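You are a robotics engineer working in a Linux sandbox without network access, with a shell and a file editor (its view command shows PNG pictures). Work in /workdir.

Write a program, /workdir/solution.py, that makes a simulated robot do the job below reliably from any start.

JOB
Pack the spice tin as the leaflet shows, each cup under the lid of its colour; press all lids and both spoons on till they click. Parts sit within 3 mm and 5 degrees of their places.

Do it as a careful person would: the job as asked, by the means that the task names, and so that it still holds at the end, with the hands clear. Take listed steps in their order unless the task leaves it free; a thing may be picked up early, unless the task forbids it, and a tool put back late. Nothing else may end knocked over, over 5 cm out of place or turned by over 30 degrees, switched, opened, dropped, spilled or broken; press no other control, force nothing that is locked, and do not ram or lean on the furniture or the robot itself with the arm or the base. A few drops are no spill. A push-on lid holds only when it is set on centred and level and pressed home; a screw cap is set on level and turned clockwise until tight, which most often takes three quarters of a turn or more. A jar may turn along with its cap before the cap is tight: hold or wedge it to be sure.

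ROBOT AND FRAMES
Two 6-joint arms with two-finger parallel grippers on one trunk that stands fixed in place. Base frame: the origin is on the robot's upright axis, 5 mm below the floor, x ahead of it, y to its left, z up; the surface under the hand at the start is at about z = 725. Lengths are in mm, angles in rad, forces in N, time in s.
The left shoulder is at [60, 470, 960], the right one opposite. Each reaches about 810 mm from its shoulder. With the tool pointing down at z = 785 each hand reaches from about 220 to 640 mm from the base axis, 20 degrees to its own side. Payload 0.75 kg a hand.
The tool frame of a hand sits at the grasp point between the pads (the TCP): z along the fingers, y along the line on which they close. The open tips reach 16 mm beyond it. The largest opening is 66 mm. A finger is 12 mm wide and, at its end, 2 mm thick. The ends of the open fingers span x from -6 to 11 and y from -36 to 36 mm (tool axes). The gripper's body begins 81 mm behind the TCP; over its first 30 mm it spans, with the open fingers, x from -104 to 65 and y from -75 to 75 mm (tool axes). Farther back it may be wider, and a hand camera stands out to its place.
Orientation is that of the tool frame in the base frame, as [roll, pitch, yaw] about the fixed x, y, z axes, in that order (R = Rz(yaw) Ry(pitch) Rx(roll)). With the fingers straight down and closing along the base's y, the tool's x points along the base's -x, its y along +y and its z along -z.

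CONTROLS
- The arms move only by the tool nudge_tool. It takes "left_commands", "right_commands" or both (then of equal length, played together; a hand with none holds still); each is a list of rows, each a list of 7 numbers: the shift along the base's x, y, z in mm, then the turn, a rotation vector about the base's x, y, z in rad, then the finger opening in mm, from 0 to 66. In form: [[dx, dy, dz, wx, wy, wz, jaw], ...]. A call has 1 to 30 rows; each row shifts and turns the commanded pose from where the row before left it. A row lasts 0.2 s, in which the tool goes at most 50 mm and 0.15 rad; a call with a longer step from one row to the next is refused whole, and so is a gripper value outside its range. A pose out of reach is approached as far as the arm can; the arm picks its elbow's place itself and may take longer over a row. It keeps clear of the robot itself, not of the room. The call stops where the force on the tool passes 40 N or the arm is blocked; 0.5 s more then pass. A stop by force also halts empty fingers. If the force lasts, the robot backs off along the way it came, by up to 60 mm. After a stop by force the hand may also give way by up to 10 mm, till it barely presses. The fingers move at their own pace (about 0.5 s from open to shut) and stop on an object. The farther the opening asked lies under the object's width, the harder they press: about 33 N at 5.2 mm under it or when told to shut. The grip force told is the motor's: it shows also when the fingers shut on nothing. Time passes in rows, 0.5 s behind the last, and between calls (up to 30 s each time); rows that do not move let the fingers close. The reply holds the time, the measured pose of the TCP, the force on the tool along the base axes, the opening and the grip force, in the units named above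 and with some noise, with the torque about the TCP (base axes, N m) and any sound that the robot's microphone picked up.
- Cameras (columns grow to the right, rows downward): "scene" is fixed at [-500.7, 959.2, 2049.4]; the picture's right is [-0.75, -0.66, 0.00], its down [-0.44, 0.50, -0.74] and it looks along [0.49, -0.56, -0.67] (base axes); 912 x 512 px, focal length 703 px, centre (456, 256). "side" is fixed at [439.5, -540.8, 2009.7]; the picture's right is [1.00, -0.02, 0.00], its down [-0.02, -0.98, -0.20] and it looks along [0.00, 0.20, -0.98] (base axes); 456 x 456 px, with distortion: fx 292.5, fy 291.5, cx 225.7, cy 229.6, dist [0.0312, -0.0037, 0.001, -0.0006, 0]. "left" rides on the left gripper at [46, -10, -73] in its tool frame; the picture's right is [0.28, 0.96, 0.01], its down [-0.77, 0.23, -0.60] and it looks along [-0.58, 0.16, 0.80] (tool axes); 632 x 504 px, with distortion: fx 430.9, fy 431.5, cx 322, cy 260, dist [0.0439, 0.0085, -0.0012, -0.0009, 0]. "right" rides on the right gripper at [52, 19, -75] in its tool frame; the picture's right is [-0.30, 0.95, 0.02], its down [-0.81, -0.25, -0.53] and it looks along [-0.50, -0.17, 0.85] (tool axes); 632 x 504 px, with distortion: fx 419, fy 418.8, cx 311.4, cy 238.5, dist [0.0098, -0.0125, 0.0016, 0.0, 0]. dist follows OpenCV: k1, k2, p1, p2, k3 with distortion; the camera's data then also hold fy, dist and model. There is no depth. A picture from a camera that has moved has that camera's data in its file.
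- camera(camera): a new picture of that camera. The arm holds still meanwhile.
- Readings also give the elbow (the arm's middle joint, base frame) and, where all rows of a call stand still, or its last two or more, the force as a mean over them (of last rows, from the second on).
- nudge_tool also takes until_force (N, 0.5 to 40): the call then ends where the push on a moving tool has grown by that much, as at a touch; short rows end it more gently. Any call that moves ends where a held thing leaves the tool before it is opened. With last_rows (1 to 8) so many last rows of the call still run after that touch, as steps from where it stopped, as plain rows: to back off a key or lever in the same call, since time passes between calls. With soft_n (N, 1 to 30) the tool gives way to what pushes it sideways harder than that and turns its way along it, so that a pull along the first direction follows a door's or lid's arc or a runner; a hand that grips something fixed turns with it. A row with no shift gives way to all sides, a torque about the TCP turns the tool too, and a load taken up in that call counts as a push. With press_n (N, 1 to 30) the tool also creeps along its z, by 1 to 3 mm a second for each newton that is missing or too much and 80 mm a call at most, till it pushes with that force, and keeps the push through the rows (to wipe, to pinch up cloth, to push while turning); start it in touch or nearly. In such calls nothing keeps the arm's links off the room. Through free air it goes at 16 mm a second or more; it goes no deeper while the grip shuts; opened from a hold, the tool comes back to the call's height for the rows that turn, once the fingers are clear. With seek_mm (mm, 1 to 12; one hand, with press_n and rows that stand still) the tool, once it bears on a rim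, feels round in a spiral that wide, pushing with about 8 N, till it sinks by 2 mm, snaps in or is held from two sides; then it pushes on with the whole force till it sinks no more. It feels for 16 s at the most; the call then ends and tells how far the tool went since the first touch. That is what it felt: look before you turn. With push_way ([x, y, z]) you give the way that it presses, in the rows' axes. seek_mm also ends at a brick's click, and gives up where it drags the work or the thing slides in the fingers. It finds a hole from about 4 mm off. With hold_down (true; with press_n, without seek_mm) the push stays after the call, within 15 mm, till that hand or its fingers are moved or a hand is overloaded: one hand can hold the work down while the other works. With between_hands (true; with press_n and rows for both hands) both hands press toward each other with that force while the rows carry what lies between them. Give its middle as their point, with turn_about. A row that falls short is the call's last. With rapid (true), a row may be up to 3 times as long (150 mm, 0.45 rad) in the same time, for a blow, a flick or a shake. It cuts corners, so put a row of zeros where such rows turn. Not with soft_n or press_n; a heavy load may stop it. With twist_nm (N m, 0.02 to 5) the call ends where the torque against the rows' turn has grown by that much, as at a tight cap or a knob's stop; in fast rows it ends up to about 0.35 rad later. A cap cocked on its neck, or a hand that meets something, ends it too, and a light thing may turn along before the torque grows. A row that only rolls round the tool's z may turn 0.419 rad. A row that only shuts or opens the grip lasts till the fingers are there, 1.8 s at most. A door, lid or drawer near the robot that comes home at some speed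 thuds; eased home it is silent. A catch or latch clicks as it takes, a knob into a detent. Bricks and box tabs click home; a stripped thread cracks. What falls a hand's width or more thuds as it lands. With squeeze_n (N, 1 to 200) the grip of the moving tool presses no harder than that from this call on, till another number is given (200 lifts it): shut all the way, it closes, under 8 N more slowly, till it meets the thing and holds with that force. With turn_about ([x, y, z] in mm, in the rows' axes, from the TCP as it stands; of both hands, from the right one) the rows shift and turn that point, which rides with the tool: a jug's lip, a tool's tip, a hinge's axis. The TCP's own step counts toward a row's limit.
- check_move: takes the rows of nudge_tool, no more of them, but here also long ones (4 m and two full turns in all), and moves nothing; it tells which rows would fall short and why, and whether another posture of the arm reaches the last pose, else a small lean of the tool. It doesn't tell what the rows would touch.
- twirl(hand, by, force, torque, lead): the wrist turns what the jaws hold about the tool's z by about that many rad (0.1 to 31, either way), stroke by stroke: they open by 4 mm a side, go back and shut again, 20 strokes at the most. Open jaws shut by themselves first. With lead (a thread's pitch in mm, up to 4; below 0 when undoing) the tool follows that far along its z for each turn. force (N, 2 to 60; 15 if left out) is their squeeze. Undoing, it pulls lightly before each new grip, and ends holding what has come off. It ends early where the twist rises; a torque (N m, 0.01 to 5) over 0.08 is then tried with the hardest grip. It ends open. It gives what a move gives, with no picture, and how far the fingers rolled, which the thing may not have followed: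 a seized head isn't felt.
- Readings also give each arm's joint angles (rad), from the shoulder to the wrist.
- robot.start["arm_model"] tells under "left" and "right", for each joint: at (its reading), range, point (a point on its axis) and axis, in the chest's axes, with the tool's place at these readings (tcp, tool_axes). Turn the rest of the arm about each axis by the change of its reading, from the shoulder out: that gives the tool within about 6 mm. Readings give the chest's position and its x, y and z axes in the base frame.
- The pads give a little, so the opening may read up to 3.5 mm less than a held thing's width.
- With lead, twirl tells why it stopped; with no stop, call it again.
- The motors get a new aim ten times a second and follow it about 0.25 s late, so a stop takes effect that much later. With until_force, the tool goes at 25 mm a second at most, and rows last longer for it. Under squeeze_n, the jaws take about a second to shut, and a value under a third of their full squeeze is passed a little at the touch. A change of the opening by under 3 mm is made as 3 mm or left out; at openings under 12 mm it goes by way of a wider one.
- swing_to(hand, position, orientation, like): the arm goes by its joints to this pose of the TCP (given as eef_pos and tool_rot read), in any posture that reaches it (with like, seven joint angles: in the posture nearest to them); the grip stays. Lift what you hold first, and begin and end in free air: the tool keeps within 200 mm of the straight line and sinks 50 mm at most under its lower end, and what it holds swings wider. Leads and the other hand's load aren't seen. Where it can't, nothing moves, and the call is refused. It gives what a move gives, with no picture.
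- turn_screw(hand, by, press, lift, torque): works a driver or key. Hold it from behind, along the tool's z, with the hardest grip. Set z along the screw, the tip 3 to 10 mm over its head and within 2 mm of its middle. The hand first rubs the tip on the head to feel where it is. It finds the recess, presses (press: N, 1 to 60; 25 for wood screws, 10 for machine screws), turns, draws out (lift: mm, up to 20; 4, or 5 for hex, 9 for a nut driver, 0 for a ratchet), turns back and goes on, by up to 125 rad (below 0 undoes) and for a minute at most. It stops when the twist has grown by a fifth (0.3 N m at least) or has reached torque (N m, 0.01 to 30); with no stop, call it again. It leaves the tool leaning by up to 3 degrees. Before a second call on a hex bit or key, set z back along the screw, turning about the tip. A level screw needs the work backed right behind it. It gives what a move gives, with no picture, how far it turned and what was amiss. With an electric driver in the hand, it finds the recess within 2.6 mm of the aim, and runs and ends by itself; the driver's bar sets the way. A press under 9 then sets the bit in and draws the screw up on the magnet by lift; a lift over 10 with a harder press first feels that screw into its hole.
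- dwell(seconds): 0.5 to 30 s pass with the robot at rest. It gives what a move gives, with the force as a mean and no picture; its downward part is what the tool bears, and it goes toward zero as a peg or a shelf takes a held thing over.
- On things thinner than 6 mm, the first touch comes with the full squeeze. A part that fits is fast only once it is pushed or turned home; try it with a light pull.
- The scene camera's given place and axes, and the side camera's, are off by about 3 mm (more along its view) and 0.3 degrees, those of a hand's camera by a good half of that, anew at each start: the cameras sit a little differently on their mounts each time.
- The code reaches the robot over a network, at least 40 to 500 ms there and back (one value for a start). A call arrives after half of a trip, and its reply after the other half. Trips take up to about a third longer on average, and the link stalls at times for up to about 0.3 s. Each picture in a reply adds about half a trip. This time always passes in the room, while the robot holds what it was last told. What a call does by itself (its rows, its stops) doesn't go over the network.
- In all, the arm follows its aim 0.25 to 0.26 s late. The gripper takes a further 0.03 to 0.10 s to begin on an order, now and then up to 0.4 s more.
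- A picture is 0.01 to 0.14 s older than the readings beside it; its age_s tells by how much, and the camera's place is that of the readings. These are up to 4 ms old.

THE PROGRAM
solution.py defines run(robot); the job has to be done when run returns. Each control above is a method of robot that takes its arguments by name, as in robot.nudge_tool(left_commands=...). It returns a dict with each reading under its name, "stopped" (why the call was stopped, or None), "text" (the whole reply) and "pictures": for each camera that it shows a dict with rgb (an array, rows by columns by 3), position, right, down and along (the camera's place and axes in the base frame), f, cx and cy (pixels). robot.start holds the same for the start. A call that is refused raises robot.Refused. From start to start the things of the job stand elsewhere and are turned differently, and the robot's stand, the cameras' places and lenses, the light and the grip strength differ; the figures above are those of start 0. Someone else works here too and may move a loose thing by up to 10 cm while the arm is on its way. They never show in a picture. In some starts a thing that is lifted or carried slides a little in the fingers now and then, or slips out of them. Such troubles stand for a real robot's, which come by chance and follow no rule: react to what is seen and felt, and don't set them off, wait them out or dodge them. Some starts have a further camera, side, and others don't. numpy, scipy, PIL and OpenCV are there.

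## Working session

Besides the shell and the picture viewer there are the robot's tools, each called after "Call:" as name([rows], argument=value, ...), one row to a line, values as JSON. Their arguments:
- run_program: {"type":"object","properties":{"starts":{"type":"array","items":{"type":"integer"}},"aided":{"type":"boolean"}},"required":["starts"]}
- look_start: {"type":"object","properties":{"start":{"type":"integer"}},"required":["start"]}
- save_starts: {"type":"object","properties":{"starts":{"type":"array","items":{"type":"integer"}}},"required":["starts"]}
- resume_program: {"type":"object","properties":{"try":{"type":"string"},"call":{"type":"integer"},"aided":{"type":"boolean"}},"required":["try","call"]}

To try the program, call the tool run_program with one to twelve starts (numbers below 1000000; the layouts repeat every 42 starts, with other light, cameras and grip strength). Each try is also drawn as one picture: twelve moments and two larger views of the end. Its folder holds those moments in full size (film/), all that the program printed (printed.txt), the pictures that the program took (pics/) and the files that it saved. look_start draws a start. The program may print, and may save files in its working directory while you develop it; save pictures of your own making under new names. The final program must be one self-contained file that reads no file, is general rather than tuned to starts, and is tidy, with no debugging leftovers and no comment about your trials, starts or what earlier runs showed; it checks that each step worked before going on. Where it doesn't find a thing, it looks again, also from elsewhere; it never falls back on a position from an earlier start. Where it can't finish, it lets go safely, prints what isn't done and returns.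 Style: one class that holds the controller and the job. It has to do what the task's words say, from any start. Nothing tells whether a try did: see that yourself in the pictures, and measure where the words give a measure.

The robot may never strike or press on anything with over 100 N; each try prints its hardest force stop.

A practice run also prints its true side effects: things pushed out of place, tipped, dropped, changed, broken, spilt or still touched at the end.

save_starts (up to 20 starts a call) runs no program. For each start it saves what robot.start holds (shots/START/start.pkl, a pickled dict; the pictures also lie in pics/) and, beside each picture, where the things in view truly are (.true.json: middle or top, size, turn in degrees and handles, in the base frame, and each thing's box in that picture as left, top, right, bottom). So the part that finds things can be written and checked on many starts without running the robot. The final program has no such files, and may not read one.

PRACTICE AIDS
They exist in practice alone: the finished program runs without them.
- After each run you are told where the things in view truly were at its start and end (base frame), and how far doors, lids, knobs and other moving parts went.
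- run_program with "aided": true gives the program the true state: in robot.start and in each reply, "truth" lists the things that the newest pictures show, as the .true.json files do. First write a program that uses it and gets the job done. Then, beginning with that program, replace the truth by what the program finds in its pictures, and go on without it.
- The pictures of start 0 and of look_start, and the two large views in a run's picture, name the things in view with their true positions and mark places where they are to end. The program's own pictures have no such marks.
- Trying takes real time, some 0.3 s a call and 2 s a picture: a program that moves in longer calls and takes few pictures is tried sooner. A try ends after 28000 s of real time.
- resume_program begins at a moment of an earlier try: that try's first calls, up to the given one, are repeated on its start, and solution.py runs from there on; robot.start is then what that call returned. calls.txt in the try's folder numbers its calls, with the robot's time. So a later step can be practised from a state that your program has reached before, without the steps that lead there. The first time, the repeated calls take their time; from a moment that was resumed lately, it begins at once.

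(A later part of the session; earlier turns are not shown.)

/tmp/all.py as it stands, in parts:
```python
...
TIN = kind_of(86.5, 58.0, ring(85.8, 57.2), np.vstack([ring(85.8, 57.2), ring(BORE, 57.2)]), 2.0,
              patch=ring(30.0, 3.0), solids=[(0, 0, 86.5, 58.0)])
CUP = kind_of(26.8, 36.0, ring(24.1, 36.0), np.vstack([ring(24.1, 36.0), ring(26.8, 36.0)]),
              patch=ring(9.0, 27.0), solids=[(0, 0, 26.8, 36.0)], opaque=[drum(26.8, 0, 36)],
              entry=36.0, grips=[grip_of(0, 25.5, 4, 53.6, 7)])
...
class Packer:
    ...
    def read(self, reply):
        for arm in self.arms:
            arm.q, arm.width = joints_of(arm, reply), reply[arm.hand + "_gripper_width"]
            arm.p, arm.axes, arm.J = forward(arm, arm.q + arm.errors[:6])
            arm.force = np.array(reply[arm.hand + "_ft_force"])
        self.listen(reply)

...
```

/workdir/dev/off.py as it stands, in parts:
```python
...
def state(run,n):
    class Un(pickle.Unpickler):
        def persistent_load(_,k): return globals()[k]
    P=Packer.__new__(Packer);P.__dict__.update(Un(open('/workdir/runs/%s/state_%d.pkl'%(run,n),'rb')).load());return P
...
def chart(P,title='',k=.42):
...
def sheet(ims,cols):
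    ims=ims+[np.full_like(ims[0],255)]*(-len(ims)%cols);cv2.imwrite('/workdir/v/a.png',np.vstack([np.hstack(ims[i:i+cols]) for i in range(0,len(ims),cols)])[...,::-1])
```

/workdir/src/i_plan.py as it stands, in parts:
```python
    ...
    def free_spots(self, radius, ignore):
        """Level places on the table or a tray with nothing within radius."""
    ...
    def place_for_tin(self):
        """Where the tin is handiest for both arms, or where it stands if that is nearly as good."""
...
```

```bash
cd /workdir; cat src/e_parts.py src/h_see.py; cat dev/x_dev.py dev/x_log.py
```

```text
# ---------------------------------------------------------------- the parts at their usual size

def kind_of(radius, height, mark, outline=None, step=1.0, headings=(0.0,), **more):
    """mark: the level edges that are searched for; outline: all edges that are fitted."""
    return Record(radius=radius, height=height, mark=mark, outline=mark if outline is None else outline,
                  step=step, headings=headings, **more)


def grip_of(x, height, ahead, width, room, headings=np.arange(24) * np.pi / 12, tilts=(0.0,)):
    """Where the fingertips hold, how far they go ahead as they lean, their opening there and what frees them."""
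    axes = [[turn([tilt, 0, 0]) @ tool_axes(heading, lean) for lean in LEANS] for tilt, heading in product(tilts, headings)]
    return Record(x=x, height=height, ahead=ahead, width=width, room=room, axes=np.array(axes))


def drum(radius, foot, top, x=0.0):
    """The corners of an upright cylinder."""
    return np.vstack([ring(radius, z, x=x)[:, :3] for z in (foot, top)])


# patch: where the colour is read; solids: upright cylinders as x, y, radius and top; opaque: convex pieces;
# entry: how far a part sinks into its place; grips: the first one serves to pack it.
LEANS = np.arange(-0.42, 0.85, 0.06)
BORE = 83.2
RING = 55.3  # from the tin's middle to that of an outer cup
CLIP = 49.6  # from the glass lid's middle to that of a clip
CLIPS = np.vstack([box(-6.7, 6.7, y - 1.4, y + 1.4, 18.4, 4.0)
                   for y in (-CLIP - 5.85, -CLIP + 5.85, CLIP - 5.85, CLIP + 5.85)])
FRAME = [np.array([radius * way(angle + step) + UP * z for radius in (73, 92) for step in (0, np.pi / 12) for z in (8, 14)])
         for angle in np.arange(24) * np.pi / 12]
HANDLE = np.vstack([line((-35, -3.85, 10), (8, -3.85, 10), 9.2), line((8, 3.85, 10), (-35, 3.85, 10), 9.2),
                    line((-36, 3.3, 10), (-36, -3.3, 10), 9.2, 1.0)])
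KNOB = ring(6.3, 18.4)
TIN = kind_of(86.5, 58.0, ring(85.8, 57.2), np.vstack([ring(85.8, 57.2), ring(BORE, 57.2)]), 2.0,
              patch=ring(30.0, 3.0), solids=[(0, 0, 86.5, 58.0)])
CUP = kind_of(26.8, 36.0, ring(24.1, 36.0), np.vstack([ring(24.1, 36.0), ring(26.8, 36.0)]),
              patch=ring(9.0, 27.0), solids=[(0, 0, 26.8, 36.0)], opaque=[drum(26.8, 0, 36)],
              entry=36.0, grips=[grip_of(0, 25.5, 4, 53.6, 7)])
LID = kind_of(26.5, 19.0, ring(26.5, 7.0), np.vstack([ring(26.45, 7.3, 1.0), KNOB]),
              patch=ring(20.0, 7.3), solids=[(0, 0, 26.5, 7.3), (0, 0, 6.5, 19.0)], opaque=[drum(26.5, 0, 7.3)],
              entry=4.4, grips=[grip_of(0, 8, 4, 13, 14)])
GLASS = kind_of(91.0, 35.0, np.vstack([ring(73.0, 14.0), ring(88.2, 14.0)]),
                np.vstack([ring(73.0, 14.0), ring(88.2, 14.0), ring(11.8, 33.7, 19.5), CLIPS]), 2.0,
                patch=ring(80.0, 14.0), opaque=FRAME + [drum(12, 14, 35)],
                solids=[(0, 0, 91.0, 14.0), (0, 0, 12.0, 35.0), (0, -CLIP, 9.0, 18.4), (0, CLIP, 9.0, 18.4)],
                entry=10.0, grips=[grip_of(0, 19, 6, 24, 14)])
GLASS_CLIPS = kind_of(60.0, 18.4, CLIPS, headings=np.arange(0, np.pi, 0.025))
SPOON = kind_of(36.0, 10.5, np.vstack([HANDLE, ring(11.9, 10.5, x=24), ring(9.8, 10.5, x=24)]),
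                headings=np.arange(0, 2 * np.pi, 0.04), patch=line((-33, 0, 10), (10, 0, 10)),
                solids=[(24, 0, 12.0, 10.5)] + [(x, 0, 4.5, 10.0) for x in range(-32, 12, 6)],
                opaque=[drum(12, 0, 10.5, 24), np.vstack([HANDLE[:, :3], HANDLE[:, :3] * [1, 1, 0]])],
                entry=4.5, grips=[grip_of(-19.5, 2.2, 2, 8, 12, (0, np.pi)), grip_of(-30, 2.2, 2, 8, 12, (0, np.pi)),
                                  grip_of(-4, 4.5, 2, 8, 12, (0, np.pi), (-0.42, -0.2, 0, 0.2, 0.42))])
NUDGE = grip_of(0, 10.5, 4, 13, 14)  # round a lid's knob, clear of its disc
POSES = NUDGE.axes.reshape(-1, 3, 3)
CUP_TRAY = kind_of(170.0, 14.0, np.vstack([box(-d, d, -d - 10, d + 10, 14.0, pitch=4.0) for d in (108, 112)]),
                   step=4.0, headings=np.arange(-0.7, 0.7, 0.025), half=np.array([116.0, 126.0]))
LID_TRAY = kind_of(240.0, 14.0, np.vstack([box(-d, d, -d - 94, d + 94, 14.0, pitch=4.0) for d in (108, 112)]),
                   step=4.0, headings=np.arange(-0.7, 0.7, 0.02), half=np.array([115.0, 209.0]))

# The leaflet's order: the middle, then counter-clockwise from under a clip.
COLOURS = ("white", "yellow", "black", "red", "green", "orange", "brown")
CUP.colours = np.array([(232, 225, 212), (213, 147, 19), (69, 54, 46), (166, 46, 29),
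                        (135, 148, 78), (181, 83, 35), (133, 97, 55)])
LID.colours = np.array([(234, 227, 211), (228, 183, 58), (75, 71, 66), (198, 73, 59),
                        (94, 154, 85), (232, 130, 64), (139, 99, 68)])
TRAY_FLOOR = 4.0
TIN_FLOOR = 4.0
LID_SEAT = 30.9  # a closed lid's foot above its cup's
GLASS_SEAT = 48.0  # the closed glass lid's foot above the tin's
SPOON_SEAT = 14.0  # a clipped spoon's foot above the glass lid's

    # ------------------------------------------------------------ seeing

    def look(self, arm):
        view = view_of(self.listen(self.robot.camera(camera=arm.hand))["pictures"][arm.hand], arm)
        hide_fingers(view, 8)
        return view

    def sweep(self, arm, gazes):
        """Takes a picture for each spot, height, swing and lean."""
        views, arm.jaw = [], OPEN
        for spot, height, swing, lean in gazes:
            self.attempt(self.travel, arm, *gaze(arm, np.r_[spot[:2], self.table], height, swing, lean))
            views.append(self.look(arm))
        return views

    @staticmethod
    def outside(tray, places):
        return (np.abs((places - tray.at) @ tray.axes)[..., :2] - tray.half).max(-1)

    def search(self, views, kind, middle, half, count, rough=False):
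        """Things of a kind that stand at about the height of middle, with their edges fitted."""
        found = detect(views, kind, self.size, middle, half, count)
        for thing in found:
            near = nearest_views(views, thing)
            if kind is GLASS:
                thing.axes = (detect(near, GLASS_CLIPS, self.size, thing.at, 3) + [thing])[0].axes
            slack = [1.5, 1.5, 2.5 if rough else 1, 0, 0, 0.02, 0.012 if rough else 0.002]
            thing.support, thing.seen = fit(near, thing, slack, tin=self.tin)
            thing.colour, thing.packed = colour_of(near, thing), False
        return [thing for thing in found if thing.support + thing.score > 0.9 and thing.seen > 0.25]

    def find_tin_and_trays(self, side):
        """Looks over the whole table from high up."""
        for arm in self.arms:
            self.views += self.sweep(arm, [((x, -arm.side * y), HIGH, side * swing, lean) for x, y, swing, lean in (
                (400, 470, -0.6, -0.3), (560, 450, 0.5, -0.1), (560, 270, -0.8, 0.0), (380, 280, 0.9, -0.3),
                (370, 80, -0.5, -0.2), (540, 60, 0.4, 0.1), (450, -120, -0.3, 0.15))])
        calibrate(self.arms, self.views)
        tins = [tin for z in range(696, 745, 8) for size in np.arange(0.9, 1.11, 0.025)
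                for tin in detect(self.views, TIN, size, np.array([450.0, -70.0, z]), 320)]
        layouts = []
        for tin in sorted(tins, key=lambda tin: -tin.score):
            if tin.score > 0.4 and all(norm((tin.at - layout[0].at)[:2]) > 40 for layout in layouts):
                fit(nearest_views(self.views, tin), tin, [2, 2, 4, 0, 0, 0, 0.02], TIN.mark)
                layouts.append([tin] + detect(self.views, CUP_TRAY, 1.0, tin.at + [0, -250, 0], 200)
                               + detect(self.views, LID_TRAY, tin.size, tin.at + [0, 330, 0], 220))
        best = max(layouts, key=lambda layout: sum(thing.score for thing in layout), default=[])
        if len(best) < 3:
            raise Trouble("the tin and the trays were not found")
        self.tin, *self.trays = best
        self.table, self.size = self.tin.at[2], self.tin.size

    def find_parts(self, side):
        """Looks at the work from closer by, calibrates the arms on it and names the parts."""
        tin, cups, lids = self.tin.at, self.trays[0].at, self.trays[1].at + 90 * self.trays[1].axes[:, 1]
        for arm, own, other in ((self.left, lids, tin), (self.right, cups, (tin + lids) / 2)):
            self.views += self.sweep(arm, [(spot, self.table + height, side * swing, lean) for spot, height, swing, lean in (
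                (other, 230, 0.3, 0.45), (tin, 150, -0.2, 0.5), (tin, 190, 0.8, 0.1), ((tin + own) / 2, 170, -1.1, 0.0),
                ((tin + own) / 2, 200, 1.3, -0.25), (own, 150, 0.0, 0.3), (own, 170, -0.7, -0.25), (own, 200, 0.7, -0.1))])
        points = calibrate(self.arms, self.views)
        fit(nearest_views(self.views, self.tin), self.tin, [3, 3, 3, 0, 0, 0, 0.01], TIN.mark)
        self.table = self.tin.at[2]
        cups, lids, glass, spoons = [
            self.search(self.views, kind, np.r_[self.trays[kind is not CUP].at[:2], self.table + TRAY_FLOOR], half, count, True)
            for kind, half, count in ((CUP, 260, 9), (LID, 330, 9), (GLASS, 240, 1), (SPOON, 330, 2))]
        if min(len(cups), len(lids)) < 7 or len(glass + spoons) < 3:
            raise Trouble(f"only {len(cups)} cups, {len(lids + glass)} lids and {len(spoons)} spoons were found")
        self.cups, self.lids = sort_by_colour(cups, CUP.colours), sort_by_colour(lids, LID.colours)
        self.glass, self.spoons = glass[0], spoons
        self.parts = self.cups + self.lids + glass + spoons
        self.size = np.median([thing.size for thing in self.cups + self.lids + glass * 7])
        names = [f"{colour} {what}" for what in ("cup", "lid") for colour in COLOURS]
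        for thing, name in zip(self.parts + [self.tin], names + ["glass lid", "first spoon", "second spoon", "tin"]):
            thing.name, thing.size, thing.packed, thing.failed_with = name, self.size, thing is self.tin, []
            near = nearest_views(self.views, thing)
            fit(near, thing, [0.7, 0.7, 0.7, 0, 0, 0.005, 0])
            thing.colour = colour_of(near, thing)
        self.table = self.tin.at[2]
        for tray in self.trays:
            tray.at[2] = self.table
            fit_tray(self.views, tray)
        self.area = work_area(self.views, self.tin.at, self.trays)
        apart = np.min([self.outside(tray, points) for tray in self.trays] + [norm((points - tin)[:, :2]) - 100], 0)
        tall = points[:, 2] > self.table + np.where(apart > 0, 15, 80)
        self.clutter = cKDTree(points[tall & (points[:, 2] < HIGH - 50)])

    def survey(self):
        self.table = 720.0
        for arm in self.arms:
            self.park(arm)
            self.synchronise(arm)
        if not any(self.attempt(self.find_tin_and_trays, side) and self.attempt(self.find_parts, side) for side in (1, -0.6)):
            raise self.trouble

    def nearest_arm(self, place):
        return min(self.arms, key=lambda arm: norm(place - arm.shoulder))

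    def is_other(self, views, found, thing):
        """Whether a sighting is of an open cup, or of a part that is known to be there, rather than of a thing."""
        if thing.kind is LID and norm((found.at - self.tin.at)[:2]) < BORE and knob_share(views, found) < 0.55:
            return True
        return any(norm(other.at - found.at) < 9 for other in self.parts if other is not thing and other.kind is thing.kind)

    def sightings(self, views, thing, middle, half):
        """Whatever has a thing's shape and stands level within half of middle."""
        return [found for found in self.search(views, thing.kind, middle, half, 1 + int(half / 15))
                if not self.is_other(views, found, thing)]

    def tilted_sightings(self, views, thing, middle):
        """Whatever has a thing's shape and colour around middle, though it leans on something."""
        for view in views[-2:]:
            for found in detect([view], thing.kind.but(step=2 * thing.kind.step), self.size, middle, 220, 12):
                found.colour = colour_of([view], found)
                if found.score > 0.2 and self.has_colour(found, thing):
                    found = fit_tilted(nearest_views(views, found, 3), found, view, self.tin)
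                    if found.support > 0.7 and found.seen > 1.2 and not self.is_other(views, found, thing):
                        yield found.but(support=found.support - 0.12)

    def has_colour(self, found, thing):
        """Whether the colour of a sighting is nearer to a thing's than to that of any other cup or lid."""
        rivals = [other for other in self.cups + self.lids if other.kind is thing.kind and not other.packed]
        return contrast(found.colour, thing.colour) <= min([0.3] + [contrast(found.colour, other.colour) for other in rivals])

    def adopt(self, thing, found):
        """Sets a thing on a sighting. The tin takes along what is packed in it."""
        for other in self.parts:
            if thing is self.tin and other.packed:
                other.at = other.at + found.at - thing.at
        flip = thing.kind is GLASS and found.axes[:, 0] @ thing.axes[:, 0] < 0
        thing.at, thing.axes = found.at, found.axes @ turn(UP * np.pi * flip)

    def locate(self, views, thing):
        """Sets a thing where the views show it, close to where it is thought to be. True if it is there."""
        if thing.axes[2, 2] < 0.999:
            trial = thing.but()
            found = [trial] if fit(views, trial, [2, 2, 0.7, 0.04, 0.04, 0.03, 0], tin=self.tin)[0] > 0.6 else []
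        else:
            found = self.sightings(views, thing, thing.at, 12)
        if found:
            self.adopt(thing, found[0])
        return bool(found)

    def find_again(self, views, thing, spot):
        """Sets a thing where the views show it, anywhere around a spot. True if it is there."""
        found = []
        for height in [0] if thing is self.tin else [3, max(self.goals(thing)[0].at[2] + 2 - self.table, 39)]:
            middle = np.r_[spot[:2], self.table + height]
            found += [level for level in self.sightings(views, thing, middle, 220)
                      if level.score + level.support > 1.05 and (thing is self.tin or self.has_colour(level, thing))]
            found += [] if thing is self.tin else self.tilted_sightings(views, thing, middle + 7 * UP)
        if found:
            self.adopt(thing, max(found, key=lambda found: found.support))
        return bool(found)

    def seek(self, thing):
        """Looks for a thing that is not where it was: near by at first, then all over the work."""
        views = []
        for spot in [thing.at, self.tin.at] + [tray.at for tray in self.trays]:
            views += self.sweep(self.nearest_arm(spot), [(spot, self.table + 260, swing, 0.1) for swing in (-0.7, 0.7)])
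            if self.find_again(views, thing, spot):
                break
        else:
            raise Trouble(f"the {thing.name} was not found")
        for other in self.parts:
            if not (other.packed or other is thing or norm(other.at - spot) > 170 or self.locate(views, other)):
                self.find_again(views, other, spot)

    def see_load(self, arm):
        """Measures how the load sits in the fingers. Returns the view, with the load masked out, and if it was seen."""
        view, thing = self.look(arm), arm.load
        if not holds(arm):
            raise Trouble(f"the {thing.name} slipped from the fingers")
        eye, lens = bracket(arm)
        trials = [thing.but(at=arm.hold - slide * view.axes[2], axes=arm.hold_axes) for slide in (0, 0, 4, 8)]
        for doubt, trial in enumerate(trials):
            slack = [2.6, 0.8, 3, 0.02, 0.08, 0.015, 0] if doubt else [1.3, 0.7, 1.5, 0.015, 0.04, 0.012, 0]
            trial.cost = 0.035 * np.sqrt(doubt) - fit([view.but(C=eye, R=lens)], trial, slack)[0]
        best = cheapest(trials)
        if best.cost < -0.5:
            arm.hold, arm.hold_axes = best.at, best.axes
        for piece in thing.kind.opaque:
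            hide(view, view.p + (arm.hold + thing.size * piece @ arm.hold_axes.T) @ view.axes.T, 4)
        return view, best.cost < -0.5
import pickle,time,copy,os
np.set_printoptions(precision=1,suppress=True,linewidth=200)
def _draw(v,t,o,before=None):
    im=(v.rgb*(0.7+0.3*v.clear[...,None])).clip(0,255).astype(np.uint8);P=t.at+t.size*o[:,:3]@t.axes.T
    f=(np.cross(o[:,3:6]@t.axes.T,t.axes[:,2])*(v.C-P)).sum(1)>0
    for u in project(v,P-np.outer(f*o[:,6]*t.size,t.axes[:,2])): cv2.circle(im,tuple((u*8).round().astype(int)),6,(0,255,255),-1,cv2.LINE_AA,3)
    return im
_fit=fit
def fit(views,thing,slack,outline=None,tin=None):
    a=thing.at;r=_fit(views,thing,slack,outline,tin)
    if len(views)==1 and hasattr(views[0],'n'):
        v=views[0];v.k=getattr(v,'k',0)+1;im=_draw(v,thing,thing.kind.outline if outline is None else outline)
        cv2.putText(im,'%d %.2f %.2f %s'%(v.n,*r,thing.at-a),(5,20),0,.6,(255,0,255),2);cv2.imwrite('fit_%03d_%d.jpg'%(v.n,v.k),im[...,::-1])
    return r
class Spy:
    def __init__(s,robot): s.r=robot;s.start=robot.start;s.Refused=robot.Refused;s.n=0;s.T={t['name']:t for t in robot.start.get('truth',[])};s.f=open('trace.txt','w');s.last=robot.start;s.spoons=[]
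    def __getattr__(s,name):
        def call(**k):
            if s.n>1500: raise SystemExit('too many calls')
            r=getattr(s.r,name)(**k);s.n+=1;s.T.update({t['name']:t for t in r.get('truth',[])})
            for t in r.get('truth',[]):
                if 'spoon' in t['name']: s.spoons=[u for u in s.spoons if norm(np.subtract(u['centre'],t['centre']))>3]+[t]
            if 'clock' in r and 'left_eef_pos' in r:
                s.last=r;x={k:v for k,v in r.items() if v and 'joints allow' not in k and not k.startswith(('stops so','stopped in')) and not k.startswith(('left_','right_','left joints','right joints','chest','clock','text','truth','pictures'))}
                if x: (x!={'heard':'snap'} and print('  !',s.n,str(x)[:95]));print('  !',s.n,x,file=s.f)
            return r
        return call
class Dev(Packer):
    def look(s,arm):
        v=Packer.look(s,arm);v.n=s.robot.n
        if s.parts:
            w=copy.copy(v);w.rgb=w.rgb.astype(np.uint8);w.arm=None;w.hand=arm.hand;pickle.dump(w.__dict__,open('view_%03d.pkl'%v.n,'wb'))
        return v
    def move(s,arm,*legs,**k):
        try: Packer.move(s,arm,*legs,**k)
        finally: print(s.robot.n,s.robot.last['clock'],arm.hand[0],'goal',legs[-1][0],'miss',arm.p-legs[-1][0],turn_of(arm.axes@legs[-1][1].T)*1e3,'F',arm.force,'w',arm.width,'spare',(arm.aim-arm.q-lead(arm,arm.q,arm.sense))*1e3,file=s.robot.f,flush=True)
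    def save(s,tag):
        K=['TIN','CUP','LID','GLASS','SPOON','CUP_TRAY','LID_TRAY']
        class Pk(pickle.Pickler):
            def persistent_id(_,o):
                if o is Record: return 'Record'
                for k in K:
                    if o is globals()[k]: return k
        Pk(open('state_%d.pkl'%s.robot.n,'wb')).dump({k:v for k,v in s.__dict__.items() if k not in('robot','views')});print('== saved',s.robot.n,tag,'t',s.robot.last['clock'])
    def load(s,run,n):
        class Un(pickle.Unpickler):
            def persistent_load(_,k): return globals()[k]
        s.__dict__.update(Un(open('/workdir/runs/%s/state_%d.pkl'%(run,n),'rb')).load());s.robot.n=n;s.views=[]
SP=dict(zip(COLOURS,'salt turmeric mustard chilli cardamom masala cumin'.split()))
def true(P,name):
    T=P.robot.T;c,k=(name.split()+[''])[:2];n='glass tin lid' if c=='glass' else SP[c]+' cup' if k=='cup' else c+' cup lid'
    f=lambda t:np.r_[t['centre'][:2],t['foot_top_z'][0]]
    return (f(T[n])-f(T['round spice tin']),T[n]['tilt']) if n in T else None
def resume(robot,run,n):
    P=Dev.__new__(Dev);P.robot=Spy(robot);P.load(run,n);return P
def _wrap(name,after):
    def f(s,*a,**k):
        arm=a[0] if hasattr(a[0],'hand') else None;pre=(getattr(arm,'hold',0),getattr(arm,'hold_axes',np.eye(3)),s.robot.n)
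        r=getattr(Packer,name)(s,*a,**k);after(s,a,r,pre);return r
    setattr(Dev,name,f)
def _t(s,*a): print('   ',s.robot.n,*a,file=s.robot.f,flush=True)
_wrap('see_load',lambda s,a,r,pre:_t(s,'HOLD',a[0].load.name,'w',a[0].width,a[0].hold-pre[0],turn_of(a[0].hold_axes@pre[1].T)*1e3))
_wrap('guide',lambda s,a,r,pre:_t(s,'GUIDE',r,'to',np.array(a[4][-1:]),'calls',s.robot.n-pre[2]))
_wrap('see_tin',lambda s,a,r,pre:_t(s,'SEE',s.tin.at,'head %.1f'%np.degrees(s.heading),' '.join(t.name[:2] for t in r),np.array([norm((c.at-s.slot(i))[:2]) for i,c in enumerate(s.cups) if c.packed])))
def _send(s,arm,aims):
    try: Packer.send(s,arm,aims)
    finally:
        if getattr(s,'goal',None) is not None: _t(s,'PRESS',arm.p+arm.axes@s.point-s.goal,'F',turn(-UP*bearing(arm,arm.p))@arm.force,arm.width,s.robot.last.get('heard'))
def _press(s,arm,point,goal,*a):
    s.goal=goal;s.point=point;_t(s,'PRESS0',arm.p+arm.axes@point-s.goal,'F',turn(-UP*bearing(arm,arm.p))@arm.force)
    try: return Packer.press(s,arm,point,goal,*a)
    finally: s.goal=None
Dev.send=_send;Dev.press=_press
def _attempt(s,step,*a):
    r=Packer.attempt(s,step,*a)
    if not r: print('T',s.robot.n,getattr(s,'note',''),str(s.trouble)[4:50]);_t(s,'TROUBLE',step.__name__,s.trouble)
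    return r
def _transfer(s,t):
    s.note='';n=s.robot.n;_t(s,'TRANSFER',t.name)
    try: Packer.transfer(s,t)
    finally:
        s.quiet_save();_t(s,'DONE',t.name,s.note,errs(s,t) if t.packed else '>')
def _grasp(s,t,c):
    s.note='%s%.0f/%.0f'%(c.arm.hand[0],c.cost,100*np.arccos(-c.take[2,2]));Packer.grasp(s,t,c)
def _seek(s,t):
    a=t.at;n=s.robot.n
    try: Packer.seek(s,t)
    finally: (t is not s.tin or norm(t.at-a)>13) and print('  seek',n,s.robot.n,t.name,t.at-a,'tilt %.2f'%np.arccos(min(1,t.axes[2,2])))
def quiet_save(s):
    import io,contextlib
    tr=s.__dict__.pop('trouble',None)
    with contextlib.redirect_stdout(io.StringIO()): s.save('')
    s.trouble=tr
def errs(P,t=None):
    T=P.robot.T
    if not T: return ''
    if t is not None and t.kind in (GLASS,SPOON): return true(P,'glass lid')[0] if t.kind is GLASS else 'ok'
    c=np.array([true(P,(l if l.packed else t).name)[0][:2] for t,l in zip(P.cups,P.lids)]);k=[i for i,t in enumerate(P.cups) if t.packed and i]
    if not k: return ''
    h=np.angle(np.mean([np.exp(1j*(heading_of(c[i])-(i-1)*np.pi/3)) for i in k]))
    return np.array([norm(c[i]-(i>0)*55.6*P.size*way(h+(i-1)*np.pi/3)[:2]) for i in [0]+k]).max().round(1)
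def _tidy(s):
    n=s.robot.n;Packer.tidy(s);s.quiet_save();print('%d-%d tidy'%(n,s.robot.n),errs(s),max(norm((c.at-s.slot(i))[:2]) for i,c in enumerate(s.cups)).round(1))
def _straighten(s,lid):
    n=s.robot.n;e=s.off_slot(lid);_t(s,'STRAIGHTEN',lid.name,e,np.array([s.off_slot(l)[:2] for l in s.lids]).ravel())
    Packer.straighten(s,lid);_t(s,'SEEN',s.off_slot(lid));print('%s%.1f'%(lid.name[:2],norm(e)),end=' ')
Dev.straighten=_straighten
def _push_in(s,t,c):
    try: Packer.push_in(s,t,c)
    finally: g=s.goals(t)[0];_t(s,'LIES',g.axes.T@(t.at-g.at),turn_of(g.axes.T@t.axes)[2:]*57.3)
Dev.push_in=_push_in
def _survey(s):
    try: Packer.survey(s)
    finally: keep(s)
    s.quiet_save();print(s.robot.n,'survey size %.3f'%s.size,s.tin.at,[int(norm((s.tin.at-a.shoulder)[:2])) for a in s.arms])
def keep(P):
    V=[]
    for v in P.views:
        d={k:v.__dict__[k] for k in ('K','slop','q','width','p','axes','C','R','J')};d['hand']=v.arm.hand
        d['rgb']=cv2.imencode('.png',v.rgb.clip(0,255).round().astype(np.uint8))[1];d['clear']=cv2.imencode('.png',v.clear)[1];V.append(d)
    pickle.dump((V,P.robot.T,P.robot.spoons),open('views.pkl','wb'))
Dev.attempt=_attempt;Dev.transfer=_transfer;Dev.grasp=_grasp;Dev.seek=_seek;Dev.quiet_save=quiet_save;Dev.tidy=_tidy;Dev.survey=_survey
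def run(robot):
    P=Dev(Spy(robot));P.run();print('END',P.robot.n,P.robot.last['clock'])
```

```bash
cd /workdir; cat src/b_geom.py; cat dev/a_plan.py dev/off.py dev/ed.py
```

```text
# ---------------------------------------------------------------- geometry

def turn(vector):
    """Rotation matrix of a rotation vector."""
    return cv2.Rodrigues(np.asarray(vector, float))[0]


def turn_of(matrix):
    """Rotation vector of a rotation matrix."""
    return Rotation.from_matrix(matrix).as_rotvec()


def norm(a):
    return np.linalg.norm(a, axis=-1)


def excess(vector, limit):
    """What a vector has beyond a given length."""
    return vector * (1 - limit / max(norm(vector), limit))


def wrap(angle):
    return (angle + np.pi) % (2 * np.pi) - np.pi


def way(angle):
    """Level unit vectors for headings."""
    return np.stack([np.cos(angle), np.sin(angle), np.zeros(np.shape(angle))], -1)


def heading_of(vector):
    return np.arctan2(vector[..., 1], vector[..., 0])


def tool_axes(heading, lean):
    """Fingers down with their tips swung by lean toward heading; they close level, across it."""
    return turn(UP * heading) @ turn([0, -lean, 0]) @ np.diag([-1.0, 1.0, -1.0])


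def forward(arm, q):
    """Tool place, tool axes and Jacobian at the joint angles q."""
    R, t = np.eye(3), np.zeros(3)
    axes, points = np.empty((6, 3)), np.empty((6, 3))
    for i, (axis, point, angle) in enumerate(zip(arm.hinges, arm.points, q - arm.q0)):
        axes[i], points[i] = R @ axis, R @ point + t
        R = R @ turn(axis * angle)
        t = points[i] - R @ point
    p = R @ arm.p0 + t
    return p, R @ arm.R0, np.vstack([np.cross(axes, p - points).T, axes.T])


def inverse(arm, p, R, seed, any_heading=False):
    """Joint angles near the seed that come closest to the tool pose."""
    q, weight = seed.copy(), np.array([1, 1, 1, 300, 300, 0.0 if any_heading else 150.0])
    for _ in range(80):
        at, axes, J = forward(arm, q)
        rest = R @ axes.T
        miss = np.r_[p - at, rest[2, 1], -rest[2, 0], np.arctan2(rest[1, 0] - rest[0, 1], rest[0, 0] + rest[1, 1])]
        J = J * weight[:, None]
        step = np.linalg.solve(J.T @ J + 30 * np.eye(6), J.T @ (miss * weight) + 5 * (seed - q))
        q = np.clip(q + step / max(1, np.abs(step).max() / 0.25), *arm.limits)
        if norm(step) < 1e-4:
            break
    return q


def posture(arm, p, R):
    """Rough joint angles for a tool pose, with the elbow up and the forearm unrolled."""
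    wrist = p - arm.tool_length * R[:, 2] - arm.shoulder
    heading, rise = heading_of(wrist), np.arcsin(wrist[2] / norm(wrist))
    bend = np.arccos(min(norm(wrist) / arm.span, 0.99))
    dip = np.arctan2(-R[2, 2], R[:, 2] @ way(heading))
    return np.array([arm.side * heading, np.pi / 2 - bend - rise - arm.straight, arm.straight + 2 * bend, 0,
                     dip - bend + rise, arm.side * wrap(heading + np.pi / 2 - heading_of(R[:, 1]))])


def bearing(arm, place):
    return heading_of(place - arm.shoulder)


def stretch(arm, p, R):
    """How far the wrist lies from the shoulder at a tool pose."""
    return norm(p - arm.tool_length * R[..., 2] - arm.shoulder)


def in_reach(arm, p, R, reach=EASY_REACH):
    """A tool place, drawn toward the shoulder as far as the arm needs."""
    for _ in range(200):
        if stretch(arm, p, R) > reach:
            p = p - 2 * way(bearing(arm, p))
    return p


def holds(arm):
    """Whether a load still keeps the fingers from where they were sent."""
    return arm.load is not None and arm.width - arm.jaw > 2.5


def load_place(arm):
    return arm.p + arm.axes @ arm.hold


def gaze(arm, spot, height, swing, lean):
    """A tool pose at a given height whose camera has the spot in sight, beside the fingers."""
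    axes = tool_axes(bearing(arm, spot) + swing * arm.side, lean)
    ray, eye = axes @ arm.eye_axes @ [0, -0.2, 1], axes @ arm.eye
    place = spot + ray * (height + eye[2] - spot[2]) / ray[2] - eye
    place[0] = max(place[0], 260)
    return in_reach(arm, place, axes), axes


def lead(arm, q, sense):
    """How far each joint's aim lies ahead of the joint while it moves in the given sense."""
    lever = np.abs(forward(arm, q)[2][2]) / 500
    friction = np.array([0.0025, 0.004 + 0.015 * lever[1], 0.004, 0.002, 0.003, 0.0015])
    return sense * friction - lever * [0, 0.024, 0.011, 0, 0, 0]


def arm_of(start, hand):
    """The record of one arm: its model, its calibration and what it was last told."""
    model, chest = start["arm_model"][hand], np.array(start["chest position"])
    axes = np.array(model["axis"])[JOINTS]
    arm = Record(hand=hand, q0=np.array(model["at"])[JOINTS], hinges=axes / norm(axes)[:, None],
                 points=np.array(model["point"])[JOINTS] + chest, p0=np.array(model["tcp"]) + chest,
                 R0=turn(turn_of(np.array(model["tool_axes"]).T)),
                 limits=np.array(model["range"])[JOINTS].T + [[0.02], [-0.02]])
    arm.shoulder, elbow, wrist = arm.points[[1, 2, 4]]
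    arm.side = -np.sign(arm.shoulder[1])  # the left arm mirrors the right one
    upper, fore = elbow - arm.shoulder, wrist - elbow
    arm.straight = arm.q0[2] - np.arccos(upper @ fore / norm(upper) / norm(fore))
    arm.limits[0, 2] = arm.straight + 0.25
    arm.span, arm.tool_length = norm(upper) + norm(fore), norm(arm.p0 - wrist)
    place, lens = camera_pose(start["pictures"][hand])
    arm.eye, arm.eye_axes = arm.R0.T @ (place - arm.p0), arm.R0.T @ lens
    arm.errors = np.zeros(12)  # joint zeros, then the camera's shift and turn on its bracket
    arm.q, arm.aim, arm.sense = arm.q0.copy(), arm.q0.copy(), np.zeros(6)
    arm.spare, arm.doubt = np.zeros(6), 3.0  # the lead that the model misses, and how little that is known
    arm.jaw, arm.width, arm.load, arm.parked = OPEN, OPEN, None, False
    return arm


def joints_of(arm, reply):
    """The joint readings, sharpened by the finer reading of the tool's place."""
    q = np.array(reply[arm.hand + "_joint angles"])[JOINTS]
    p, R, J = forward(arm, q)
    read = Rotation.from_euler("xyz", reply[arm.hand + "_tool_rot"]).as_matrix()
    weight = np.repeat([1 / 0.1, 1 / 0.0006], 3)
    miss, J = np.r_[reply[arm.hand + "_eef_pos"] - p, turn_of(read @ R.T)] * weight, J * weight[:, None]
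    return q + np.linalg.solve(J.T @ J + np.eye(6) / 0.0006 ** 2, J.T @ miss)


# ---------------------------------------------------------------- cameras

def camera_pose(picture):
    axes = np.c_[picture["right"], picture["down"], picture["along"]]
    return np.array(picture["position"], float), turn(turn_of(axes))


def view_of(picture, arm):
    """A hand's picture, freed of distortion, with the joint angles at which it was taken."""
    f, rgb = picture["f"], np.ascontiguousarray(picture["rgb"])
    K = np.array([[f, 0, picture["cx"]], [0, picture.get("fy", f), picture["cy"]], [0, 0, 1]], float)
    maps = cv2.initUndistortRectifyMap(K, np.array(picture.get("dist", np.zeros(5)), float), None, K,
                                       rgb.shape[1::-1], cv2.CV_32FC1)
    inside = np.pad(np.ones(np.subtract(rgb.shape[:2], 6), np.uint8), 3)
    view = Record(rgb=cv2.remap(rgb, *maps, cv2.INTER_CUBIC, borderMode=cv2.BORDER_REPLICATE).astype(np.float32),
                  clear=cv2.remap(inside, *maps, cv2.INTER_NEAREST) & inside,
                  K=K, arm=arm, slop=np.zeros(6), q=arm.q.copy(), width=arm.width)
    place, lens = camera_pose(picture)
    p, R, J = forward(arm, view.q)
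    axes = lens @ arm.eye_axes.T
    weight = np.repeat([1 / 0.1, 1 / 0.0004], 3)
    miss, J = np.r_[place - axes @ arm.eye - p, turn_of(axes @ R.T)] * weight, J * weight[:, None]
    view.q += np.linalg.solve(J.T @ J + np.eye(6) / 0.001 ** 2, J.T @ miss)
    pose_view(view)
    return view


def pose_view(view):
    """Puts the tool and the camera of a view where the calibration says that they were."""
    arm = view.arm
    p, axes, view.J = forward(arm, view.q + arm.errors[:6])
    view.p, view.axes = p + view.slop[:3], turn(view.slop[3:]) @ axes
    eye, lens = bracket(arm)
    view.C, view.R = view.p + view.axes @ eye, view.axes @ lens


def bracket(arm):
    """The calibrated place and axes of a hand's camera in its tool frame."""
    twist = turn(arm.errors[9:])
    return twist @ arm.eye + arm.errors[6:9], twist @ arm.eye_axes


def project(view, points):
    local = (points - view.C) @ view.R @ view.K.T
    return np.clip(local[..., :2] / np.maximum(local[..., 2:], 1.0), -20000, 20000)


def hide(view, corners, margin):
    """Marks what a convex body covers in a view as not to be looked at."""
    hull = cv2.convexHull(project(view, corners).round().astype(np.int32))
    cv2.fillConvexPoly(view.clear, hull, 0)
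    cv2.polylines(view.clear, [hull], True, 0, 2 * margin + 1)


def finger_corners(opening):
    """Corners by finger, section and corner, in tool axes."""
    return np.array([[[(x, side * (y + opening / 2), cut[0]) for x in cut[1:3] for y in cut[3:]]
                      for cut in FINGER] for side in (-1, 1)])


def hand_points(opening):
    """Points on the fingers and on the gripper's body, in tool axes."""
    corners = finger_corners(opening)
    corners = np.concatenate([corners, corners[:, :, 1::2].mean(2, keepdims=True)], 2)
    shares = np.linspace(0, 1, 14)[:, None, None, None] ** 1.3
    fingers = corners[:, 0] + shares * (corners[:, 1] - corners[:, 0])
    body = [(x, y * half, z) for x, half, z in ((70, 38, -55), (38, 80, -65), (0, 80, -65), (-38, 80, -65), (-108, 40, -70))
            for y in (-1, -0.5, 0, 0.5, 1)]
    return np.vstack([fingers.reshape(-1, 3), corners[:, 2:].reshape(-1, 3), body])


def hide_fingers(view, margin):
    for finger in finger_corners(view.width) @ view.axes.T + view.p:
        for i in range(len(finger) - 1):
            hide(view, np.vstack(finger[i:i + 2]), margin)


def sample(view, pixels):
    """Colours at a grid of pixels, and which of them are in sight."""
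    pixels = pixels.astype(np.float32)
    return (cv2.remap(view.rgb, pixels, None, cv2.INTER_LINEAR, borderMode=cv2.BORDER_REPLICATE),
            cv2.remap(view.clear, pixels, None, cv2.INTER_NEAREST) > 0)
exec(open('/workdir/dev/off.py').read())
import os
runs={}
for f in sorted(glob.glob('/workdir/runs/*/state_66.pkl')):
    run=f.split('/')[-2]
    if int(run[:3])>=46: runs[int(run.split('start')[1])]=run
sel=[int(a) for a in sys.argv[2:]] or sorted(runs,key=lambda s:s%42)
if sys.argv[1]!='a': sel=sel[int(sys.argv[1])::2]
for st in sel:
    P=state(runs[st],66);t0=time.time();o=[];a0=P.tin.at
    for t in P.parts: t.failed_with=[]
    def drag():
        for _ in range(3):
            p=P.place_for_tin()
            if P.glass.packed or norm(p-P.tin.at)<8: break
            o.append('D%s'%(p-P.tin.at)[:2].round().astype(int));P.adopt(P.tin,Record(at=p,axes=P.tin.axes))
    drag();P.choose_heading();n=0
    for t in P.parts:
        for _ in range(4):
            if t.packed: break
            drag();c=cheapest(P.plans(t,P.goals(t)));n+=1
            far=max(stretch(c.arm,P.grip_point(c.grip,s,ax)-ax@TIP,ax) for s,ax in ((t,c.take),(c.site,c.leave)));lean=np.arccos(-c.take[2,2])
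            if far>566 or lean>.5 or c.cost>13: o.append('%s:%s%s%.0f/%.0f/%.0f'%(t.name[:2]+t.name.split()[1][0].upper(),c.arm.hand[0],'' if c.site.packed else '>',c.cost,lean*100,far))
            t.at,t.axes,t.packed=c.site.at,c.site.axes,c.site.packed
    print(st%42,st,P.tin.at[:2].round(),[int(norm((P.tin.at-a.shoulder)[:2])) for a in P.arms],'n',n,*o,'%.0fs'%(time.time()-t0),flush=True)
import sys,pickle,glob,time,copy;sys.path.insert(0,'/workdir/dev')
import numpy as np
np.set_printoptions(precision=2,suppress=True,linewidth=200)
from plot import *
_s=''.join(open(f).read() for f in sorted(glob.glob('/workdir/src/*.py')));open('/tmp/all.py','w').write(_s);exec(compile(_s,'/tmp/all.py','exec'))
def load6(st):
    L=pickle.load(open(f'/workdir/runs/006_start{st}/log.pkl','rb'));S=L[0][2]
    arms={h:arm_of(S,h) for h in HANDS};V=[]
    errs,pts=pickle.load(open(f'/workdir/v/cal{st}.pkl','rb'))
    for h,e in zip(HANDS,errs):
        a=arms[h];a.errors=e.copy();a.errors[6:9]+=a.eye-turn(e[9:])@a.eye
    T={}
    for i,e in enumerate(L[1:]):
        n,k,r=e[:3]
        if n=='camera':
            h=k['camera']
            if h not in arms or (st==0 and i<52): continue
            v=view_of(r['pictures'][h],arms[h]);hide_fingers(v,3);T.update({t['name']:t for t in r.get('truth',[])});v.call=i+1;V.append(v)
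        elif 'left_eef_pos' in r:
            for h,a in arms.items(): a.q=joints_of(a,r);a.width=r[h+'_gripper_width']
    return T,arms,V
def draw(v,things,k=1,outline=None):
    im=cv2.resize((v.rgb*(0.6+0.4*v.clear[...,None])).clip(0,255).astype(np.uint8),None,fx=k,fy=k,interpolation=cv2.INTER_CUBIC)
    for t in things:
        o=t.kind.outline if outline is None else outline
        P=t.at+t.size*o[:,:3]@t.axes.T
        f=(np.cross(o[:,3:6]@t.axes.T,t.axes[:,2])*(v.C-P)).sum(1)>0
        for u in project(v,P-np.outer(f*o[:,6]*t.size,t.axes[:,2])): cv2.circle(im,tuple((((u+.5)*k-.5)*8).round().astype(int)),7,(0,255,255),-1,cv2.LINE_AA,3)
    return im
def crop(v,t,n=380,outline=None):
    u=project(v,t.at+UP*t.kind.height/2);r=1.3*t.kind.radius*v.K[0,0]/((t.at-v.C)@v.R[:,2]);k=n/2/r
    w=copy.copy(v);M=np.array([[k,0,n/2-k*u[0]],[0,k,n/2-k*u[1]],[0,0,1]]);w.K=M@v.K
    w.rgb=cv2.warpAffine(v.rgb,M[:2],(n,n),flags=cv2.INTER_CUBIC);w.clear=cv2.warpAffine(v.clear,M[:2],(n,n))
    return draw(w,[t],outline=outline)
def load(run,tags=None):
    import json
    S,log,pics=pickle.load(open(f'/workdir/runs/{run}/log.pkl','rb'));arms=[arm_of(S,h) for h in HANDS];V=[]
    for h,tag,q,w,p in pics:
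        if tags and tag not in tags: continue
        a=arms[HANDS.index(h)];a.q=q;a.width=w;v=view_of(p,a);hide_fingers(v,6);v.tag=tag;V.append(v)
    return {t['name']:t for t in S['truth']},arms,V,log,S
def load14(st):
    T,arms,V,log,S=load(f'014_start{st}');E,SL,pts=pickle.load(open(f'/workdir/v/c14_{st}.pkl','rb'))
    for a,e in zip(arms,E): a.errors=e
    for v,s in zip(V,SL): v.slop=s;pose_view(v)
    return T,arms,V,pts,S
def near(V,c,n=10,r=20): return sorted([v for v in V if sample(v,project(v,(c+r*way(np.arange(12)))[None]))[1].mean()>.8],key=lambda v:norm(v.C-c))[:n]
def foot(t): return np.r_[t['centre'][:2],t['foot_top_z'][0]]
def state(run,n):
    class Un(pickle.Unpickler):
        def persistent_load(_,k): return globals()[k]
    P=Packer.__new__(Packer);P.__dict__.update(Un(open('/workdir/runs/%s/state_%d.pkl'%(run,n),'rb')).load());return P
def view(run,n):
    v=Record(**pickle.load(open('/workdir/runs/%s/view_%03d.pkl'%(run,n),'rb')));v.rgb=v.rgb.astype(np.float32);return v
def truth(st): 
    import json
    T={}
    for f in glob.glob(f'/workdir/shots/{st}/pics/*.true.json'):
        j=json.load(open(f));T.update({t['name']:t for t in (j if isinstance(j,list) else j['things'])})
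    return T
def polar(v,c,r0,r1,step=.1,n=360):
    rr=np.arange(r0,r1,step);P=c+rr[:,None,None]*way(np.arange(n)*2*np.pi/n)[None];col,s=sample(v,project(v,P));return rr,col,s
def surveyed(st):
    d=sorted(glob.glob(f'/workdir/runs/*_start{st}/views.pkl'))[-1].split('/')[-2]
    n=min(int(f.split('_')[-1][:-4]) for f in glob.glob(f'/workdir/runs/{d}/state_*.pkl'));return state(d,n)
def views_of(P,run):
    V,T,sp=pickle.load(open(f'/workdir/runs/{run}/views.pkl','rb'));W=[]
    for d in V:
        v=Record(**d);v.rgb=cv2.imdecode(v.rgb,-1).astype(np.float32);v.clear=cv2.imdecode(v.clear,-1);v.arm=P.arms[HANDS.index(v.hand)];W.append(v)
    return W,T
def chart(P,title='',k=.42):
    im=np.full((int(700*k),int(1300*k),3),255,np.uint8);u=lambda p:(int((650-p[1])*k),int((830-p[0])*k))
    for p in P.clutter.data: cv2.circle(im,u(p),1,(255,150,150) if p[2]<P.table+60 else (200,0,0),-1)
    for a in P.arms:
        for r in (560,650,700): cv2.circle(im,u(a.shoulder),int(r*k),(180,220,180),1)
    cv2.line(im,u((182,-650)),u((182,650)),(0,0,0))
    for t in P.trays: cv2.polylines(im,[np.array([u(t.at+t.axes[:,:2]@(t.kind.half*t.size*c)) for c in ([1,1],[1,-1],[-1,-1],[-1,1])])],True,(120,120,120))
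    for t in P.parts+[P.tin]:
        for x,y,r,_ in P.size*np.array(t.kind.solids): cv2.circle(im,u(t.at+t.axes@[x,y,0]),int(r*k),(0,0,200),1)
    cv2.putText(im,title,(3,15),0,.5,(0,0,0));return im
def sheet(ims,cols):
    ims=ims+[np.full_like(ims[0],255)]*(-len(ims)%cols);cv2.imwrite('/workdir/v/a.png',np.vstack([np.hstack(ims[i:i+cols]) for i in range(0,len(ims),cols)])[...,::-1])
def sub(f,*pairs):
    f='/workdir/'+f;s=open(f).read()
    for a,b in pairs:
        assert s.count(a)==1,(f,a,s.count(a)); s=s.replace(a,b)
    open(f,'w').write(s)
def cut(f,a,b,new):
    f='/workdir/'+f;s=open(f).read();i=s.index(a);j=s.index(b,i+1) if b else len(s);open(f,'w').write(s[:i]+new+s[j:])
```

```bash
cd /workdir; cat runs/053_start73/printed.txt | head -70; echo ------; cat runs/053_start31/printed.txt | head -60
```

```text
66 survey size 1.048 [ 421.  -123.8  717.9] [500, 694]
  ! 191 {'stopped': 'stopped in row 9 (right hand): the held thing left the tool; the commanded pose is
T 191 r0/12 right arm was stopped: stopped in row 9 (right
  seek 197 201 red cup [0.4 0.3 4.4] tilt 0.00
T 267 r1/12 green cup could not be lined up
T 422 l5/54 yellow lid could not be lined up
T 486 l43/72 black lid could not be lined up
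T 507 l43/72 black lid could not be lined up
T 533 l43/72 black lid could not be lined up
  ! 535 {'left hand out of reach, approached as far as the arm can': "row 9 (row 9: the arm can't take 
T 536 l43/72 se was out of the left arm's reach
  ! 538 {'left hand out of reach, approached as far as the arm can': "row 4 (row 4: the arm can't take 
T 539 l43/72 se was out of the left arm's reach
  ! 543 {'left hand out of reach, approached as far as the arm can': 'row 7 (row 7: joint 4 at its end 
T 544 l43/72 se was out of the left arm's reach
T 546 l43/72 left arm fell short
  ! 550 {'left hand out of reach, approached as far as the arm can': "row 6 (row 6: the arm can't take 
T 551 l43/72 se was out of the left arm's reach
  ! 553 {'left hand out of reach, approached as far as the arm can': 'row 16 (row 16: joint 4 at its en
T 554 l43/72 se was out of the left arm's reach
  ! 556 {'left hand out of reach, approached as far as the arm can': 'row 15 (row 15: joint 4 at its en
T 557 l43/72 se was out of the left arm's reach
  ! 559 {'left hand out of reach, approached as far as the arm can': 'row 14 (row 14: joint 4 at its en
T 560 l43/72 se was out of the left arm's reach
  seek 555 561 black lid [-18.4  96.    3.9] tilt 0.00
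  ! 562 {'left hand out of reach, approached as far as the arm can': 'row 23 (row 23: joint 4 at its en
T 563 l51/66 se was out of the left arm's reach
  ! 564 {'left hand out of reach, approached as far as the arm can': 'row 19 (row 19: joint 4, 6 at its
T 565 l51/66 se was out of the left arm's reach
  ! 566 {'left hand out of reach, approached as far as the arm can': 'row 18 (row 18: joint 4, 6 at its
T 567 l51/66 se was out of the left arm's reach
  ! 568 {'left hand out of reach, approached as far as the arm can': 'row 17 (row 17: joint 4, 6 at its
T 569 l51/66 se was out of the left arm's reach
  ! 570 {'left hand out of reach, approached as far as the arm can': 'row 16 (row 16: joint 4, 6 at its
T 571 l51/66 se was out of the left arm's reach
  ! 572 {'left hand out of reach, approached as far as the arm can': 'row 15 (row 15: joint 4, 6 at its
T 573 l51/66 se was out of the left arm's reach
  ! 574 {'left hand out of reach, approached as far as the arm can': 'row 15 (row 15: joint 4, 6 at its
T 575 l51/66 se was out of the left arm's reach
  ! 576 {'left hand out of reach, approached as far as the arm can': 'row 15 (row 15: joint 4, 6 at its
T 577 l51/66 se was out of the left arm's reach
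  ! 578 {'left hand out of reach, approached as far as the arm can': 'row 15 (row 15: joint 4, 6 at its
T 579 l51/66 se was out of the left arm's reach
Stopped because a pose was out of the left arm's reach. Not packed: black lid, red lid, green lid, orange lid, brown lid, glass lid, first spoon, second spoon.
  ! 580 {'left hand out of reach, approached as far as the arm can': 'row 12 (row 12: joint 4, 6 at its
T 581 l51/66 se was out of the left arm's reach
END 581 1116.0
------
66 survey size 1.048 [ 420.9 -123.4  718.5] [500, 694]
T 484 r2/30 fingers did not get down to the red lid
T 504 r2/30 red lid caught on an edge
T 659 l2/36 brown lid caught on an edge
T 682 l2/36 brown lid caught on an edge
T 706 l2/36 brown lid did not click
  seek 720 725 brown lid [-1.8 -2.   0.1] tilt 0.00
br3.5 or1.7 762-797 tidy 2.3 1.4
  ! 814 {'stopped': 'stopped in row 6 (left hand): the force on the tool passed its limit at 40 N (the 
T 814 l8/54 left arm was stopped: stopped in row 6 (left h
  ! 821 {'stopped': 'stopped in row 5 (left hand): the force on the tool passed its limit at 40 N (the 
T 821 l8/54 left arm was stopped: stopped in row 5 (left h
  ! 828 {'stopped': 'stopped in row 5 (left hand): the force on the tool passed its limit at 40 N (the 
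T 828 l8/54 left arm was stopped: stopped in row 5 (left h
  seek 842 847 glass lid [-0.2 -1.1 -0.3] tilt 0.00
  ! 863 {'stopped': 'stopped in row 7 (left hand): the force on the tool passed its limit at 40 N (the 
T 863 l17/54 left arm was stopped: stopped in row 7 (left h
  ! 870 {'stopped': 'stopped in row 8 (left hand): the force on the tool passed its limit at 40 N (the 
T 870 l17/54 left arm was stopped: stopped in row 8 (left h
  ! 877 {'stopped': 'stopped in row 4 (left hand): the force on the tool passed its limit at 40 N (the 
T 877 l17/54 left arm was stopped: stopped in row 4 (left h
  seek 891 896 glass lid [ 0.2 -1.4 -0.8] tilt 0.00
  ! 912 {'stopped': 'stopped in row 6 (left hand): the force on the tool passed its limit at 40 N (the 
T 912 l27/54 left arm was stopped: stopped in row 6 (left h
  ! 919 {'stopped': 'stopped in row 5 (left hand): the force on the tool passed its limit at 40 N (the 
T 919 l27/54 left arm was stopped: stopped in row 5 (left h
  ! 926 {'stopped': 'stopped in row 5 (left hand): the force on the tool passed its limit at 40 N (the 
T 926 l27/54 left arm was stopped: stopped in row 5 (left h
  seek 940 945 glass lid [-0.6 -1.2  0.6] tilt 0.00
  ! 961 {'stopped': 'stopped in row 5 (left hand): the force on the tool passed its limit at 40 N (the 
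T 961 l36/54 left arm was stopped: stopped in row 5 (left h
T 1011 l7/42 second spoon lies off its place
T 1011 l7/42 second spoon did not click
END 1085 1728.4
```

```bash
cd /workdir; ls runs/053_start73/state_* | tr '\n' ' '; cat > /tmp/c.py <<'E'
exec(open('/workdir/dev/off.py').read())
ims=[]
for run,n in (('053_start73',66),('053_start73',454),('053_start31',797)):
    P=state(run,n);k=.6;im=chart(P,'%s %d'%(run,n),k);u=lambda p:(int((650-p[1])*k),int((830-p[0])*k))
    for p in P.free_spots(CUP.radius*P.size+5,None): cv2.circle(im,u(p),1,(0,160,0),-1)
    for p in P.free_spots(TIN.radius*P.size+3,P.tin): cv2.circle(im,u(p),1,(255,0,255),-1)
    print(P.tin.at,P.place_for_tin())
    ims.append(im)
sheet(ims,2)
E
python /tmp/c.py
```

```text
runs/053_start73/state_113.pkl runs/053_start73/state_152.pkl runs/053_start73/state_181.pkl runs/053_start73/state_201.pkl runs/053_start73/state_233.pkl runs/053_start73/state_292.pkl runs/053_start73/state_325.pkl runs/053_start73/state_354.pkl runs/053_start73/state_389.pkl runs/053_start73/state_454.pkl runs/053_start73/state_561.pkl runs/053_start73/state_563.pkl runs/053_start73/state_565.pkl runs/053_start73/state_567.pkl runs/053_start73/state_569.pkl runs/053_start73/state_571.pkl runs/053_start73/state_573.pkl runs/053_start73/state_575.pkl runs/053_start73/state_577.pkl runs/053_start73/state_579.pkl runs/053_start73/state_66.pkl [ 421.02 -123.79  717.85] [410.   -95.   717.85]
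[415.31 -99.78 718.  ] [415.31 -99.78 718.  ]
[ 409.44 -115.64  718.58] [ 409.44 -115.64  718.58]
```

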